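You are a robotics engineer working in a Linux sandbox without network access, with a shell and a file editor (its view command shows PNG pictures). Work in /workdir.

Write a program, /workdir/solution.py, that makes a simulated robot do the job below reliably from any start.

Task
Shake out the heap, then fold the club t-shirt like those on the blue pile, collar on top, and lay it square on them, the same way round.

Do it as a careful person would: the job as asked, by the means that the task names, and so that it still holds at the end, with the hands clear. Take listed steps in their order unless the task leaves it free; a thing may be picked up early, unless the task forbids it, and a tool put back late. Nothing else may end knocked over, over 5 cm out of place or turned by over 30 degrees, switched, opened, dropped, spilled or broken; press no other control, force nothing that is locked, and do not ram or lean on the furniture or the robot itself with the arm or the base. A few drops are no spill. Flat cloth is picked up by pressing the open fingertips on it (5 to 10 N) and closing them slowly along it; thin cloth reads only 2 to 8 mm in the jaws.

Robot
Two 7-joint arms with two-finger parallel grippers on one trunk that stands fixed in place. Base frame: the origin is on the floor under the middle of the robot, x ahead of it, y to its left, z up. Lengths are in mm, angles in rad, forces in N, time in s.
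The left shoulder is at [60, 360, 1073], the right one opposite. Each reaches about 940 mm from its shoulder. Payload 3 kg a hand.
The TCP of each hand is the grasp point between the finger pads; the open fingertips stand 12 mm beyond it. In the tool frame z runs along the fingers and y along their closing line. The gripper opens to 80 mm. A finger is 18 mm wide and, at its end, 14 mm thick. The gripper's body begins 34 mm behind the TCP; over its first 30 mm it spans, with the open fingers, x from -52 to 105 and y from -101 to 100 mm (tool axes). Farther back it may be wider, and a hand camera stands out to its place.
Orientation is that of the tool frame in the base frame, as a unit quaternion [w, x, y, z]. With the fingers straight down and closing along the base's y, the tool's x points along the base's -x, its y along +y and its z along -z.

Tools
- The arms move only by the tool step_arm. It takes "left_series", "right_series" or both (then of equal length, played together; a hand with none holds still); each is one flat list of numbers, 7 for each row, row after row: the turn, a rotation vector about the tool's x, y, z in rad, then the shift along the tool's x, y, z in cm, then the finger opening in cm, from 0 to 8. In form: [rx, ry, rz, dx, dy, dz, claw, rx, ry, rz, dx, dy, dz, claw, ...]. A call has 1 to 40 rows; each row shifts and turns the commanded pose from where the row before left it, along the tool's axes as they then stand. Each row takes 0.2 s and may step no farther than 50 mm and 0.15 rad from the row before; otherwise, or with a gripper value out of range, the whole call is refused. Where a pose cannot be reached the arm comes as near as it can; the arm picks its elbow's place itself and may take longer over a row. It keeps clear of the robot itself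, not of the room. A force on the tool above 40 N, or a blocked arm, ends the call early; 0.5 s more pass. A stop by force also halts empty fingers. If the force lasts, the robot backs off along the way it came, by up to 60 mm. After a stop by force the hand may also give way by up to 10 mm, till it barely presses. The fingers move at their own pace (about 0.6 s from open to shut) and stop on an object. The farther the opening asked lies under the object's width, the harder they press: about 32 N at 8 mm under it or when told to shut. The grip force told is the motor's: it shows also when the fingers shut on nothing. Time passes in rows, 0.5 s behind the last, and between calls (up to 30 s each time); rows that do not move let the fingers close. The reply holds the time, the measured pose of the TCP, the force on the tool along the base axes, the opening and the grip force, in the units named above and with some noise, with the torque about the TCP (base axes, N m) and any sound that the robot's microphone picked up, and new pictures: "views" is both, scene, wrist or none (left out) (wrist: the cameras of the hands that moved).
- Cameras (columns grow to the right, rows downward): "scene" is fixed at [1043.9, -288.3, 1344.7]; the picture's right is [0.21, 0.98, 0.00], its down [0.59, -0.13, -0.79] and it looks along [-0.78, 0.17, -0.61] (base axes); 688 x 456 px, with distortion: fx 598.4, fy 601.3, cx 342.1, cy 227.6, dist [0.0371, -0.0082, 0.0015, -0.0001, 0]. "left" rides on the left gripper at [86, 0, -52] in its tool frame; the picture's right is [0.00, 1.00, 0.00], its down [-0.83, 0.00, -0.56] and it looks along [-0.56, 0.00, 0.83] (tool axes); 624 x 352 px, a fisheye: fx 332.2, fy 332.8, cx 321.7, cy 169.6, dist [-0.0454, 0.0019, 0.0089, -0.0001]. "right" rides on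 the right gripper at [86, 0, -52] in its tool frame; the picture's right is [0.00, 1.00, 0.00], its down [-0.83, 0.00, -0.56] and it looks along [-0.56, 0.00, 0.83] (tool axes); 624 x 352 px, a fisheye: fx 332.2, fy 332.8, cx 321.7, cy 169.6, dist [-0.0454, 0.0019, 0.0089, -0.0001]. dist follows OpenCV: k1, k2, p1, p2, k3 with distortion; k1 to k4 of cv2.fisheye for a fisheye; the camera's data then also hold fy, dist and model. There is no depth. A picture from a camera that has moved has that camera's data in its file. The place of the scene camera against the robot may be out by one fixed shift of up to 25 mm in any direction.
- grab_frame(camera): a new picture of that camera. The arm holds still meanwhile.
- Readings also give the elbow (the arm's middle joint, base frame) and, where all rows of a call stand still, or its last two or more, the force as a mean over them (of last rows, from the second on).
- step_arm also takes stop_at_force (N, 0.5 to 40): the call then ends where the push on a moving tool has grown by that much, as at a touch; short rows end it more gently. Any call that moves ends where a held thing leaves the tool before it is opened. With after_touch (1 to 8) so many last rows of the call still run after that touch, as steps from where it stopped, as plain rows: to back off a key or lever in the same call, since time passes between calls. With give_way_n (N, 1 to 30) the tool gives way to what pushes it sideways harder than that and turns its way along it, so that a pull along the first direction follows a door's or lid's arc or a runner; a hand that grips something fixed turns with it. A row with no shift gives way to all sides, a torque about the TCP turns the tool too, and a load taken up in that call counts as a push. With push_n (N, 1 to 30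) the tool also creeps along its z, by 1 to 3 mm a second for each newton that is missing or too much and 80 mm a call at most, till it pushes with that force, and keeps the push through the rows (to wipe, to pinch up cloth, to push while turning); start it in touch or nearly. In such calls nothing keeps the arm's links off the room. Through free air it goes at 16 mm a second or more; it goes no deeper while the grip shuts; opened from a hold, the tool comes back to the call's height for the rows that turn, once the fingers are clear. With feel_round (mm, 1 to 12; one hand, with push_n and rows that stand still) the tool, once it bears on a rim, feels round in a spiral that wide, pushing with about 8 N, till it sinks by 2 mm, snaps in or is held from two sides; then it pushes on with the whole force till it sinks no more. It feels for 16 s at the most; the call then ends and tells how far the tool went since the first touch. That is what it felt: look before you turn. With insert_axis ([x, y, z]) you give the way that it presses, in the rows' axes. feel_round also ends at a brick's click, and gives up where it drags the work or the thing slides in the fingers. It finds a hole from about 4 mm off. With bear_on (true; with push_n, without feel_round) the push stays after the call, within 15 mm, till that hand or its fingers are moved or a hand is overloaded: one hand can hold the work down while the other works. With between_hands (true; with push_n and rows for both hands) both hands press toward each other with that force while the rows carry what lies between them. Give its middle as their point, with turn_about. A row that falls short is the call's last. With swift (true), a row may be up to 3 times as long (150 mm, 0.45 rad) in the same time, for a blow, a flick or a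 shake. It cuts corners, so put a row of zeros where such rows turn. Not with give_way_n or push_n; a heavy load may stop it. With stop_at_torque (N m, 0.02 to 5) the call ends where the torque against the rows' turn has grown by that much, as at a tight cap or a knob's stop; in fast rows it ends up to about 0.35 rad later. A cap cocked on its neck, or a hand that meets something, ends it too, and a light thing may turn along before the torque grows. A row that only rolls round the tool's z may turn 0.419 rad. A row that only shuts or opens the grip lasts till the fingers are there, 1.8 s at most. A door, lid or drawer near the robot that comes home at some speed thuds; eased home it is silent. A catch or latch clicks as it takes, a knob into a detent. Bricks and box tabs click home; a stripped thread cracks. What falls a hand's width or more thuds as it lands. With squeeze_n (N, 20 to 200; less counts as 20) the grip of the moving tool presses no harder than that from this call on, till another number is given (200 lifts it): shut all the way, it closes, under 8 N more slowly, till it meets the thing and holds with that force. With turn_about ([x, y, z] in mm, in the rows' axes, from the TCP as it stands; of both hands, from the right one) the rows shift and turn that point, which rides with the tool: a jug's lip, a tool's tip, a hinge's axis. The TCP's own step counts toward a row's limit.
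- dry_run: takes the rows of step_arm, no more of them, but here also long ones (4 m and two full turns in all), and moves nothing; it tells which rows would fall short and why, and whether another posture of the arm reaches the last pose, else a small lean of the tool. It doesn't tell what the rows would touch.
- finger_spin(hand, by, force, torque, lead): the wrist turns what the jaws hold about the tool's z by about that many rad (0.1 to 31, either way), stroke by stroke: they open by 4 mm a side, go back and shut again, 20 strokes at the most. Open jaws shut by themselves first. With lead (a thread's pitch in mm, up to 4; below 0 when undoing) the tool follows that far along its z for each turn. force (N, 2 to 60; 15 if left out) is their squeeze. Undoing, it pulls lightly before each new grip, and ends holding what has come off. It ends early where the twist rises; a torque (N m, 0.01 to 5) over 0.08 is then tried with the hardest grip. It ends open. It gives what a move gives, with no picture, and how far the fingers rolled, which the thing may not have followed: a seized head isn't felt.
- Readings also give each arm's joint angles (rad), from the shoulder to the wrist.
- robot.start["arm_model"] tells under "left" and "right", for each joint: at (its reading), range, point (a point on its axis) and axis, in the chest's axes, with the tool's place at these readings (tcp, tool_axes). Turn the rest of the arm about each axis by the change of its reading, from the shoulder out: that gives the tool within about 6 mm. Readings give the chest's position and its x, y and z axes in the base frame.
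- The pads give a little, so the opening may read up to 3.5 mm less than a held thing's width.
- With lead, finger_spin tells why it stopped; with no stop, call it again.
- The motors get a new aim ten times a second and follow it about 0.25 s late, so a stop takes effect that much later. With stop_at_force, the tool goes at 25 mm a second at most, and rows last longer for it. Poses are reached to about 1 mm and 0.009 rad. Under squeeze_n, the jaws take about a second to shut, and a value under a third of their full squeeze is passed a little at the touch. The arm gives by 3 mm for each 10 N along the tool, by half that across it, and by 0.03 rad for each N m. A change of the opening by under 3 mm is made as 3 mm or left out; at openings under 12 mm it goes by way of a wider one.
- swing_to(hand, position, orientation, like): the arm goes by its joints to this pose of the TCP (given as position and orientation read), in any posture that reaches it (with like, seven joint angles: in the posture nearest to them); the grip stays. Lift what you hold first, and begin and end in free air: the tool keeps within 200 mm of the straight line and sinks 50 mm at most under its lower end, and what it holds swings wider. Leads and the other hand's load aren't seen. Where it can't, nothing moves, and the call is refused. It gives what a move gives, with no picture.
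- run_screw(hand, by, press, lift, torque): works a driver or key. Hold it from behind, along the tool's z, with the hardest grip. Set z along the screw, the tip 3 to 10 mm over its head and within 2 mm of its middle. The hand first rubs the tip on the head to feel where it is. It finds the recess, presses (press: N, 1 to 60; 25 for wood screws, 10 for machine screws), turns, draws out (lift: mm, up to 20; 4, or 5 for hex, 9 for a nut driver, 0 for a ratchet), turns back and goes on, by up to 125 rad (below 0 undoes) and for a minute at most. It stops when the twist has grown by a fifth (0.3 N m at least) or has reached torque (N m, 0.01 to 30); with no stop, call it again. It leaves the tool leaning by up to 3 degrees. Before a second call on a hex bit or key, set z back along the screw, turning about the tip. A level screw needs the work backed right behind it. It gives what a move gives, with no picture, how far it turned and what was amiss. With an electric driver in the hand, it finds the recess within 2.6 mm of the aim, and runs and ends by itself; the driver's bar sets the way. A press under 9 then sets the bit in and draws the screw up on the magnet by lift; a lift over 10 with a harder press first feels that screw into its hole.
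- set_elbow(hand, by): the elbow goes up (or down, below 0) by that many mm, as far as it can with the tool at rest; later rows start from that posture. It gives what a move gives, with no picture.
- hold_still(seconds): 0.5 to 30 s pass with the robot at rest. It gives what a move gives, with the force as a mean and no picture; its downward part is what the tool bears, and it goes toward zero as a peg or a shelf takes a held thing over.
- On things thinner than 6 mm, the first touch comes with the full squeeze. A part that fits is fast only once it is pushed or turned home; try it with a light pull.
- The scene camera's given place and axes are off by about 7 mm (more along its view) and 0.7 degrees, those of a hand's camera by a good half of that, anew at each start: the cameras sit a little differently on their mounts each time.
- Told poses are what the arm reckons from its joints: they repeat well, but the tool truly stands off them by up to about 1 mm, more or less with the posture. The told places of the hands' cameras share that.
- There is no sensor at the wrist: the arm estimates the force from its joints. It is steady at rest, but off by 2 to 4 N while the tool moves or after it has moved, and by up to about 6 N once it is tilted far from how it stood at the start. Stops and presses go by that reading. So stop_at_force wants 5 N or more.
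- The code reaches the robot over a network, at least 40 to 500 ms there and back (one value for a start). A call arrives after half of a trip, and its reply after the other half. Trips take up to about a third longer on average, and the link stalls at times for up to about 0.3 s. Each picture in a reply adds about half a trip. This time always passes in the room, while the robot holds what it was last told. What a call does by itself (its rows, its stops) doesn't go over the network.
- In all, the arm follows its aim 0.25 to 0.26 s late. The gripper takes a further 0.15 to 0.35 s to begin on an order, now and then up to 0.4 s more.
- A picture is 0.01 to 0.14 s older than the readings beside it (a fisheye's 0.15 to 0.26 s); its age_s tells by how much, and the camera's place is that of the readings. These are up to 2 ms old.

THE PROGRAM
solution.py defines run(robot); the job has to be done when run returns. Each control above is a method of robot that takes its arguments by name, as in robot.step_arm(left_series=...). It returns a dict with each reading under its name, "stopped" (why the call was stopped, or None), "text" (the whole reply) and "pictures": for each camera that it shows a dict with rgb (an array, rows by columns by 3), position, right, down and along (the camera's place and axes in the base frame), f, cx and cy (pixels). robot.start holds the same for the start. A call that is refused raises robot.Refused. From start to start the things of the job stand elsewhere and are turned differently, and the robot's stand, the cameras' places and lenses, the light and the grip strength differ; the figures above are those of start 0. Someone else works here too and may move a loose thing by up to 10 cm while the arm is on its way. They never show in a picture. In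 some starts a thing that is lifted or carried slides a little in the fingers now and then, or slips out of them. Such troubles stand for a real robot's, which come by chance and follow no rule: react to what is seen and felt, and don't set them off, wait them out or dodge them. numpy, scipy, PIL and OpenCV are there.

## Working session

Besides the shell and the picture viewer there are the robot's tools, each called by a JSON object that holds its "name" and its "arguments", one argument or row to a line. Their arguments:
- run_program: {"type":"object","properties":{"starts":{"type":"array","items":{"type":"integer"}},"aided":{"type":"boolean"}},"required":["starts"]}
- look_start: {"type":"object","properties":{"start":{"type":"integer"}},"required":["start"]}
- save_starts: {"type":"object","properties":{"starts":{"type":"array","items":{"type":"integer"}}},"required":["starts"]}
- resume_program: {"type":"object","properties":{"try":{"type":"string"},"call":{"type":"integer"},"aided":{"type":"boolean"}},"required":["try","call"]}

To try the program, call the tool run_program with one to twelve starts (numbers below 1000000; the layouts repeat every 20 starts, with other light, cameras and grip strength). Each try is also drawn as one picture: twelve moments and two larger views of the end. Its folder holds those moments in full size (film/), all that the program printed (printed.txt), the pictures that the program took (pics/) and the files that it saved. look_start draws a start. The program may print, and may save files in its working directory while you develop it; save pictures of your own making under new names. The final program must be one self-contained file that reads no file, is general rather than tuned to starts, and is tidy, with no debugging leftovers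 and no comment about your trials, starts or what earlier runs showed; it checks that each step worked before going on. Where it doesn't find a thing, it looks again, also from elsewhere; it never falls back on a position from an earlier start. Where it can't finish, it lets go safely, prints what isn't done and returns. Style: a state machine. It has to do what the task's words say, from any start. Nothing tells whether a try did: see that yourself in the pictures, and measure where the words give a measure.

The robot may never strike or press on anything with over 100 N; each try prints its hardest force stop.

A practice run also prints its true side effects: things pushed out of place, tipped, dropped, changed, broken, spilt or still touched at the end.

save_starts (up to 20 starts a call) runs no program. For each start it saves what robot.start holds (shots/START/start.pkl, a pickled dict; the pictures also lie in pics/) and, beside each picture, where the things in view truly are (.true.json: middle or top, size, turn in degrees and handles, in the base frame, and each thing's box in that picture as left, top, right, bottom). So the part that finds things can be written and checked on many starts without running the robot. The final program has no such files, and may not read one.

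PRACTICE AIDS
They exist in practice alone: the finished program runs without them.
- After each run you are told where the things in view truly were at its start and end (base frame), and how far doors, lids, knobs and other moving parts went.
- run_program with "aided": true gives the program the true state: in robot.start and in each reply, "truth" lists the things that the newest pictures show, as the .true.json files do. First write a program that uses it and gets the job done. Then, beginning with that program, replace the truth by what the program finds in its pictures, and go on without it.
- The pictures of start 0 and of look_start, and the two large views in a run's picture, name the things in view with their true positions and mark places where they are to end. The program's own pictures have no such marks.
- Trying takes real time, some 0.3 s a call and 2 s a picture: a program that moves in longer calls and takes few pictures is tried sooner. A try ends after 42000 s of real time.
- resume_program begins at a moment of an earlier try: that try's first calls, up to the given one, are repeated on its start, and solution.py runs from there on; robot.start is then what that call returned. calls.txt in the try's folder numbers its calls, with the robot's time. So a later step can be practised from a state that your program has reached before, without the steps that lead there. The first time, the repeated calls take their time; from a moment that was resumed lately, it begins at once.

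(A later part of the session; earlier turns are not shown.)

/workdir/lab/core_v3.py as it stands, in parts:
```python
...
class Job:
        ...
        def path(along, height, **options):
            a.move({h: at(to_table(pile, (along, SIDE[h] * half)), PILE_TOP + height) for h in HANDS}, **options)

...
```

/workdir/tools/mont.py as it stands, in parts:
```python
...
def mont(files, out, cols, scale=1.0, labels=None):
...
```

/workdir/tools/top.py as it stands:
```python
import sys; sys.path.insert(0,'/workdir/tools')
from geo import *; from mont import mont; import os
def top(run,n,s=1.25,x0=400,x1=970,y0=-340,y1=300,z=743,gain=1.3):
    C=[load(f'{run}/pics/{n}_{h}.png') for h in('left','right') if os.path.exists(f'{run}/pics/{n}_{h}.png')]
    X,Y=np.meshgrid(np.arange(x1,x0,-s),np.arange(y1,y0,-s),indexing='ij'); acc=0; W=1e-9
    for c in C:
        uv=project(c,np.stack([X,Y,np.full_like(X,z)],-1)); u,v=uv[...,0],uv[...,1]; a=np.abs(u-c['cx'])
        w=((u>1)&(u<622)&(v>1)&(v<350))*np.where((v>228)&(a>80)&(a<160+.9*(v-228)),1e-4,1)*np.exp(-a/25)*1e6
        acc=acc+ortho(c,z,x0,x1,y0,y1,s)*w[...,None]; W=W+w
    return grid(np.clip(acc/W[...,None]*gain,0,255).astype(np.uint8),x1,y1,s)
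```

```bash
cd /workdir; cat > lab/samples.py <<'E'
import sys; sys.path.insert(0,'/workdir/tools')
from top import *
S=[('009_start11',n) for n in ('027','036','044','052','060','067','073','080')]+[('006_start18',n) for n in ('027','039')]+[('006_start11',n) for n in ('029','039','048')]
if __name__=='__main__':
    I=[top('runs/'+r,n,s=1.8,x0=390,x1=1000,y0=-400,y1=330) for r,n in S[1:]]
    mont(I,'view/a.png',4,1,[r+' '+n for r,n in S[1:]])
E
python3 lab/samples.py; cat sim/cloth.py; cat sim/run.py; wc sim/*.py
```

```text
import numpy as np, cv2
from scipy.spatial import Delaunay
from jit import Arena
ORG=np.array([600.,0,740])
# half pattern (x across, y from the hem up), mm
PAT=dict(hem=(180,0),pit=(180,282),cuff=(209,250),tip=(268,350),sh=(152,422),neck=(54,465),fd=55,bd=18)
def pattern(h,P=PAT):
    def line(a,b,first=False):
        a,b=np.array(a,float),np.array(b,float); n=max(1,round(np.linalg.norm(b-a)/h)); return [a+(b-a)*k/n for k in range(0 if first else 1,n+1)]
    side=line(P['hem'],P['pit'],True)+line(P['pit'],P['cuff']); cuff=line(P['cuff'],P['tip'])[:-1]; top=line(P['tip'],P['sh'],True)+line(P['sh'],P['neck'])
    m=lambda L:[p*[-1,1] for p in L[::-1]]
    UV=[];PAN=[];TRI=[];TP=[];seam={}
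    for pan,depth in((1,P['fd']),(-1,P['bd'])):
        t=np.linspace(0,np.pi,400); c=np.c_[P['neck'][0]*np.cos(t),P['neck'][1]-depth*np.sin(t)]; s=np.r_[0,np.cumsum(np.linalg.norm(np.diff(c,axis=0),axis=1))]
        n=round(s[-1]/h); neck=[c[np.searchsorted(s,s[-1]*k/n)] for k in range(1,n)]
        hem=line((-P['hem'][0],0),P['hem'])[:-1]
        parts=[(side,1),(cuff,0),(top,1),(neck,0),(m(top),1),(m(cuff),0),(m(side),1),(hem,0)]
        B=np.array([p for L,_ in parts for p in L]); S=[f for L,f in parts for _ in L]; poly=B.astype(np.float32)
        G=np.array([((i+.5*(j%2))*h,j*h*.866) for j in range(60) for i in range(-40,41)])
        G=G[[cv2.pointPolygonTest(poly,(float(a),float(b)),True)>.55*h for a,b in G]]
        Q=np.r_[B,G]
        for it in range(12):
            T=Delaunay(Q).simplices; T=T[[cv2.pointPolygonTest(poly,tuple(map(float,Q[t].mean(0))),True)>.1*h for t in T]]
            if it<11:
                acc=np.zeros_like(Q); cnt=np.zeros(len(Q))
                for a,b in((0,1),(1,2),(2,0),(1,0),(2,1),(0,2)): np.add.at(acc,T[:,a],Q[T[:,b]]); np.add.at(cnt,T[:,a],1)
                Q[len(B):]=(acc/np.maximum(cnt,1)[:,None])[len(B):]
        ids=[]
        for k,p in enumerate(Q):
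            key=tuple(np.round(p,2)) if k<len(B) and S[k] else None
            if key in seam: ids.append(seam[key]); continue
            if key: seam[key]=len(UV)
            ids.append(len(UV)); UV.append(p); PAN.append(0 if key else pan)
        T=np.array(ids)[T]; TRI+=list(T if pan>0 else T[:,::-1]); TP+=[pan]*len(T)
    UV,PAN,TRI,TP=map(np.array,(UV,PAN,TRI,TP)); keep=(PAN[TRI]!=0).any(1)|(TP>0)
    return UV,PAN,TRI[keep],TP[keep]
def integrate():
    for i in range(NV):
        p=X[i]; XP[i]=p
        if W[i]>0.0: X[i]=p+(V[i]*DAMP+F[i]*DT)*DT
        else: X[i]=p+KV[i]
def bend():
    for i in range(NV): F[i]=vec(0.0,0.0,-9810.0)
    for h in range(NH):
        k=h*4; i1=H[k]; i2=H[k+1]; i3=H[k+2]; i4=H[k+3]
        x3=X[i3]; x4=X[i4]; e=x4-x3; a3=X[i1]-x3; a4=a3-e; b3=X[i2]-x3; b4=b3-e
        n1=cross(a3,a4); n2=cross(b4,b3); q1=1.0/max(sq(n1),NMIN); q2=1.0/max(sq(n2),NMIN); l=sqrt(sq(e)+1.0); s=sqrt(q1*q2)
        th=sqrt(max(2.0-2.0*dot(n1,n2)/sqrt((sq(n1)+0.01)*(sq(n2)+0.01)),0.0))
        sn=dot(cross(n1,n2),e)*s/l
        if th<0.3: th=sn
        elif sn<0.0: th=-th
        n1=n1*q1; n2=n2*q2; u1=n1*l; u2=n2*l; u3=(dot(a4,e)*n1+dot(b4,e)*n2)/l; u4=-(u1+u2+u3)
        rate=dot(u1,V[i1])+dot(u2,V[i2])+dot(u3,V[i3])+dot(u4,V[i4])
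        f=HK[h]*th-BDAMP*rate/(sq(u1)+sq(u2)+sq(u3)+sq(u4)+0.001)
        F[i1]+=f*u1; F[i2]+=f*u2; F[i3]+=f*u3; F[i4]+=f*u4
        if AIR>0.0:
            n1=n1/sqrt(sq(n1)+1e-12); f=dot(n1,V[i1]); F[i1]-=n1*f*abs(f)*AIR; f=dot(n1,V[i2]); F[i2]-=n1*f*abs(f)*AIR
def stretch():
    for k in range(NE):
        i=E[k+k]; j=E[k+k+1]; a=X[i]; b=X[j]; d=b-a; l=sqrt(sq(d)+1e-6); c=l-EL[k]; wi=W[i]; wj=W[j]
        c=max(c,0.0)+min(c,0.0)*COMP+dot(d,d-XP[j]+XP[i])/l*EDAMP
        d=d*(c/(l*(wi+wj+1e-6))); X[i]=a+d*wi; X[j]=b-d*wj
def prims(mode):
    if mode==0:
        for t in range(NT): k=t*3; C[t]=(X[T[k]]+X[T[k+1]]+X[T[k+2]])*0.33333
    else:
        for t in range(NE): C[t]=(X[E[t+t]]+X[E[t+t+1]])*0.5
def broad(mode,n):
    lo=X[0]; hi=lo
    for i in range(NV): lo=min(lo,X[i]); hi=max(hi,X[i])
    r=RT
    if mode==1: r=RE
    inv=1.0/r; lo=lo-r*1.01; p=(hi-lo)*inv; nx=floor(x(p))+2; ny=floor(y(p))+2; nc=nx*ny*(floor(z(p))+2); r=r*r
    if nc>990000 or nc<1: return -1
    for c in range(nc+2): CS[c]=0
    for t in range(n):
        p=(C[t]-lo)*inv; c=(floor(z(p))*ny+floor(y(p)))*nx+floor(x(p)); CI[t]=c; CS[c+2]+=1
    for c in range(nc): CS[c+2]+=CS[c+1]
    for t in range(n):
        c=CI[t]; k=CS[c+1]; CS[c+1]=k+1; SI[k]=t; SP[k]=C[t]
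    m=0; cnt=NV
    if mode==1: cnt=n
    for i in range(cnt):
        q=X[i]; first=0; a=i
        if mode==1: q=SP[i]; first=i+1; a=SI[i]
        p=(q-lo)*inv; c0=(floor(z(p))*ny+floor(y(p)))*nx+floor(x(p))
        for dz in range(-1,2):
            for dy in range(-1,2):
                c=c0+(dz*ny+dy)*nx
                for k in range(max(CS[c-1],first),CS[c+2]):
                    if sq(SP[k]-q)<r: PL[m]=a*16384+SI[k]; m+=1
        if m>1900000: break
    return m
def narrow(mode,wide,n,m):
    """wide=1: PL -> candidates; wide=0: candidates -> contacts (appended from m)"""
    tt=TGEO; stamp=IP[0]
    if wide==1: tt=TBROAD
    for k in range(n):
        if wide==1: key=PL[k]
        else: key=CL[k+mode*400000]
        a=key>>14; b=key&16383
        if mode==0:
            i0=a; b=b*3; i1=T[b]; i2=T[b+1]; i3=T[b+2]
            if i0==i1 or i0==i2 or i0==i3: continue
            o=X[i1]; e1=X[i2]-o; e2=X[i3]-o; d=X[i0]-o
        else:
            i0=E[a+a]; i1=E[a+a+1]; i2=E[b+b]; i3=E[b+b+1]
            if i0==i2 or i0==i3 or i1==i2 or i1==i3: continue
            o=X[i0]; e1=o-X[i1]; d=X[i2]; e2=X[i3]-d; d=o-d
        nn=cross(e1,e2); q=sq(nn)
        if q<PARAL: continue
        g=nn/q; s=dot(cross(d,e2),g); t=dot(cross(e1,d),g)
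        if mode==0: out=max(max(-s,-t),s+t-1.0)
        else: out=max(abs(s-0.5),abs(t-0.5))-0.5
        if out>0.6: continue
        if mode==0: w0=1.0; w1=s+t-1.0; w2=-s; w3=-t
        else: w0=1.0-s; w1=s; w2=t-1.0; w3=-t
        nn=nn/sqrt(q); dist=dot(nn,d); rv=(V[i0]*w0+V[i1]*w1+V[i2]*w2+V[i3]*w3)*tt
        if wide==1:
            if out<0.2+sqrt(sq(rv))*INVH and abs(dist)<THICK+2.0+abs(dot(rv,nn))*1.2 and m<399000: CL[m+mode*400000]=key; m+=1
        elif out<0.06 and abs(dist)<THICK+0.8+abs(dot(rv,nn))*1.2 and m<99000:
            sg=1
            if dist<0.0: sg=0
            if mode==1 and a>b: key=b*16384+a
            key=key*2+mode; hs=(((key*40503)>>7)+key*7&524287)*2
            if HT[hs]==key and HT[hs+1]>>1>=stamp-2 and abs(dist)<THICK: sg=HT[hs+1]&1
            HT[hs]=key; HT[hs+1]=stamp*2+sg
            if sg==0: nn=-nn
            q=w0*w0*W[i0]+w1*w1*W[i1]+w2*w2*W[i2]+w3*w3*W[i3]
            if q>0.1:
                b=m*4; KI[b]=i0; KI[b+1]=i1; KI[b+2]=i2; KI[b+3]=i3; KW[m]=vec(w0,w1,w2,w3); KN[m]=nn; KQ[m]=1.0/q; m+=1
    return m
def contacts(n):
    for m in range(n):
        b=m*4; i0=KI[b]; i1=KI[b+1]; i2=KI[b+2]; i3=KI[b+3]; ww=KW[m]; w0=x(ww); w1=y(ww); w2=z(ww); w3=w(ww); nn=KN[m]
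        p0=X[i0]; p1=X[i1]; p2=X[i2]; p3=X[i3]; d=(p1-p0)*w1+(p2-p0)*w2+(p3-p0)*w3; c=THICK-dot(d,nn)
        if c>0.0:
            d=(p0-XP[i0])*w0+(p1-XP[i1])*w1+(p2-XP[i2])*w2+(p3-XP[i3])*w3; vn=dot(d,nn); d=d-nn*vn
            c=min(c,max(-vn,0.0)+min(c*0.15,0.1))
            d=(nn*c-d*min(1.0,MUC*c/sqrt(sq(d)+1e-12)))*KQ[m]
            X[i0]=p0+d*w0*W[i0]; X[i1]=p1+d*w1*W[i1]; X[i2]=p2+d*w2*W[i2]; X[i3]=p3+d*w3*W[i3]
def boxes(n):
    for b in range(n):
        k=b*8; c=BX[k]+BX[k+5]; BX[k]=c; ax=BX[k+1]; ay=BX[k+2]; az=BX[k+3]; hf=BX[k+4]; mv=BX[k+5]; mu=x(BX[k+6]); rr=sq(hf)
        for i in range(NV):
            p=X[i]; d=p-c
            if sq(d)>rr: continue
            l=vec(dot(d,ax),dot(d,ay),dot(d,az)); q=hf-abs(l)
            if z(q)<=0.0 or x(q)<=0.0 or y(q)<=0.0 or W[i]==0.0: continue
            pen=z(q); nn=az; s=z(l)
            if x(q)<pen: pen=x(q); nn=ax; s=x(l)
            if y(q)<pen: pen=y(q); nn=ay; s=y(l)
            if s<0.0: nn=-nn
            d=p-XP[i]-mv; vn=dot(d,nn); d=d-nn*vn; pen=min(pen,max(-vn,0.0)+0.1)
            X[i]=p+nn*pen-d*min(1.0,mu*pen/sqrt(sq(d)+1e-12))
def finish():
    for i in range(NV): V[i]=max(min((X[i]-XP[i])*IDT,4000.0),-4000.0)
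def raster(n,wd,ht):
    for t in range(n):
        k=t*3; a=RP[RT3[k]]; b=RP[RT3[k+1]]; c=RP[RT3[k+2]]; lo=min(min(a,b),c); hi=max(max(a,b),c)
        if z(lo)<5.0 or x(lo)<-3000.0: continue
        e1=b-a; e2=c-a; det=x(e1)*y(e2)-y(e1)*x(e2)
        if abs(det)<1e-5: continue
        det=1.0/det
        for j in range(max(floor(y(lo))+1,0),min(floor(y(hi))+1,ht)):
            for i in range(max(floor(x(lo))+1,0),min(floor(x(hi))+1,wd)):
                dx=i-x(a); dy=j-y(a); s=(dx*y(e2)-dy*x(e2))*det; u=(x(e1)*dy-y(e1)*dx)*det
                if s>=0.0 and u>=0.0 and s+u<=1.0:
                    d=z(a+e1*s+e2*u); k=j*wd+i
                    if d<z(ZB[k]): ZB[k]=vec(s,u,d,flt(t))
class Cloth:
    def __init__(s,h=17.,c=16.,seam=0.3,thick=2.2,mu=0.5,dt=1e-3,damp=1.0,air=0.0,comp=0.15,pat=PAT,ee=True):
        s.UV,s.PAN,s.T,s.TP=UV,PAN,T,TP=pattern(h,pat); s.pat=pat; s.dt=dt; s.ee=ee; s.thick=thick; nv=len(UV); A=s.A=Arena(); ed={}
        for t,p in zip(T,TP):
            for k in range(3): ed.setdefault((min(t[k],t[k-1]),max(t[k],t[k-1])),[]).append((t[k-1],t[k],t[k-2],p))
        E=np.array(list(ed)); E=E[np.random.default_rng(0).permutation(len(E))]; s.E=E; H=[];HK=[]
        area=lambda a,b,c:abs((UV[b]-UV[a])[0]*(UV[c]-UV[a])[1]-(UV[b]-UV[a])[1]*(UV[c]-UV[a])[0])/2
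        av=sum(area(*t) for t in T)/nv
        for L in ed.values():
            if len(L)==2:
                (a,b,w1,p1),(_,_,w2,p2)=L; H.append((w1,w2,a,b)); HK.append(9810*c**3/av*np.sum((UV[a]-UV[b])**2)/(area(a,b,w1)+area(a,b,w2))*(1 if p1==p2 else seam))
        o=np.random.default_rng(0).permutation(len(H)); H=np.array(H)[o]; HK=np.array(HK)[o]
        for n in 'X XP V F KV'.split(): A.new(n,'v',nv)
        A.new('W','f',np.ones(nv)); A.new('H','i',H); A.new('HK','f',HK); A.new('E','i',E); s.EL=np.linalg.norm(UV[E[:,0]]-UV[E[:,1]],axis=1); A.new('EL','f',s.EL); A.new('T','i',T)
        for n,k,m in [('C','v',16384),('SP','v',16384),('CI','i',16384),('SI','i',16384),('CS','i',1000000),('PL','i',2000000),('CL','i',800000),('HT','i',1048576),('IP','i',8),('KI','i',400000),('KW','v',100000),('KN','v',100000),('KQ','f',100000),('BX','v',256),('RP','v',60000),('RT3','i',300000),('ZB','v',1400000)]: A.new(n,k,m)
        A.K.update(NV=nv,NH=len(H),NE=len(E),NT=len(T),DT=dt,IDT=1/dt,DAMP=1-damp*dt,NMIN=(h*h*.4)**2,BDAMP=40.0,AIR=float(air),COMP=comp,EDAMP=0.05,RT=h*.62+4,RE=h*1.1,TGEO=4*dt,TBROAD=12*dt,PARAL=(h*h*.12)**2,INVH=1/h,THICK=thick,MUC=mu)
        for f in(integrate,bend,stretch,prims,broad,narrow,contacts,boxes,finish,raster): setattr(s,f.__name__,A.compile(f))
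        s.nb=0; s.key={k+sg:int(np.argmin(np.linalg.norm(UV-np.array(pat[k])*[m,1],axis=1))) for k in('hem','pit','cuff','tip','sh','neck') for sg,m in(('+',1),('-',-1))}
    @property
    def X(s): return s.A.X[:,:3]+ORG
    def set(s,X): s.A.X[:,:3]=X-ORG; s.A.V[:]=0; s.A.HT[:]=0
    def flat(s,centre,heading,face_up,z=742.5):
        """heading: direction hem -> collar, degrees"""
        a=np.radians(heading); u=np.array([np.cos(a),np.sin(a),0]); r=np.array([u[1],-u[0],0]); f=1 if face_up else -1
        s.set(np.r_[centre[:2],z]+np.outer(s.UV[:,0]*f,r)+np.outer(s.UV[:,1]-s.pat['neck'][1]/2,u)+np.outer(s.PAN*f*1.2,[0,0,1]))
    def set_boxes(s,B):
        """(centre at the block's start, axes (columns), half, shift in the block, mu)"""
        s.nb=len(B)
        for b,(c,R,hf,mv,mu) in enumerate(B):
            k=s.A.BX[8*b:8*b+8]; k[0,:3]=c-ORG; k[1:4,:3]=R.T; k[4,:3]=hf; k[5,:3]=np.asarray(mv)/12; k[6,0]=mu
    def block(s):
        """twelve steps"""
        s.prims(0); m=s.broad(0,len(s.T)); assert m>=0,'cloth blew up'; nt=s.narrow(0,1,m,0); ne=0
        if s.ee: s.prims(1); ne=s.narrow(1,1,s.broad(1,len(s.E)),0)
        for g in range(3):
            s.A.IP[0]+=1; n=s.narrow(1,0,ne,s.narrow(0,0,nt,0))
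            for k in range(4):
                s.bend()
                s.integrate(); s.stretch(); s.stretch(); s.contacts(n); s.boxes(s.nb); s.finish()
        s.stat=(nt,ne,n)
TABLE=(np.array([815.,105,690]),np.eye(3),np.array([386.,626,51.1]),np.zeros(3),0.5)
FLOOR=(np.array([600.,0,-100]),np.eye(3),np.array([1500.,1500,101]),np.zeros(3),0.5)
def quick(c,view,size=400,scale=.5,centre=None):
    X=c.X; m=X.mean(0) if centre is None else centre; R={'top':[[0,-1,0],[-1,0,0],[0,0,-1]],'x':[[0,-1,0],[0,0,-1],[1,0,0]],'y':[[-1,0,0],[0,0,-1],[0,-1,0]]}[view]
    P=(X-m)@np.array(R,float).T; A=c.A; A.RP[:len(P),:3]=P*[scale,scale,1]+[size/2,size/2,3000]; A.RT3[:c.T.size]=c.T.ravel(); Z=A.ZB[:size*size]; Z[:]=[0,0,1e9,-1]; c.raster(len(c.T),size,size)
    t=Z[:,3].astype(int); n=np.cross(P[c.T[:,1]]-P[c.T[:,0]],P[c.T[:,2]]-P[c.T[:,0]]); n/=np.linalg.norm(n,axis=1)[:,None]+1e-9
    col=np.where((c.TP>0)[:,None],[230,150,70],[150,190,90]); col=np.where((n[:,2]>0)[:,None],col*[.4,.4,2.5],col); sh=.35+.65*abs(n@[.3,.3,.9])
    return np.where((t>=0)[:,None],np.clip(col*sh[:,None],0,255)[t],235).astype(np.uint8).reshape(size,size,3)
if __name__=='__main__':
    import time,sys; sys.path.insert(0,'../tools'); from mont import mont
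    ims=[]
    for cb in (12.,20.):
        c=Cloth(c=cb); print(len(c.UV),len(c.E),len(c.T)); c.flat(np.array([700,0]),0,True); c.set_boxes([TABLE]); A=c.A
        for i in range(20): c.block()
        ims.append(quick(c,'top')); g=np.linalg.norm(c.UV-[45,440],axis=1)<14; A.W[g]=0; t=time.time()
        for i in range(350):
            A.KV[g,:3]=[0,0,.3*(i<180)]; c.block()
        print('lift',(time.time()-t)/4.2,c.stat,'hang',np.ptp(c.X[:,2]),abs(A.V).max()); ims+=[quick(c,'x'),quick(c,'y')]; t=time.time()
        for i in range(250):
            A.KV[g,:3]=[0,0,-.2]; c.block()
        A.W[:]=1
        for i in range(100): c.block()
        print('heap',(time.time()-t)/4.2,c.stat,c.X[:,2].max()-740,abs(A.V).max()); ims+=[quick(c,'top'),quick(c,'x')]
    mont(ims,'../view/a.png',5)
import sys,time,importlib.util; sys.path.insert(0,'/workdir/sim')
from fake import *
def load(path):
    sp=importlib.util.spec_from_file_location('sol',path); m=importlib.util.module_from_spec(sp); sp.loader.exec_module(m); return m
CL=dict(h=16.,c=12.,seam=.6,comp=.12)
if __name__=='__main__':
    st=int(sys.argv[2]); seed=int(sys.argv[3]) if len(sys.argv)>3 else st; out=f'/workdir/fruns/{st}_{seed}'; os.system(f'rm -rf {out}')
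    CL['c']=(13.,16.,19.)[seed%3]; CL['h']=17.; r=Fake(st,seed,out,**CL); r.heap(seed); t=time.time()
    try: load(sys.argv[1]).run(r)
    finally: print('real',round(time.time()-t),r.score()); r.save_film(out+'/film.png'); pickle.dump((r.snap,r.film),open(out+'/snap.pkl','wb'))
  234   901 13983 sim/cloth.py
  210  1003 18174 sim/fake.py
  197   788 11941 sim/jit.py
   34   107  2286 sim/kin.py
   10    38   715 sim/run.py
  685  2837 47099 total
```

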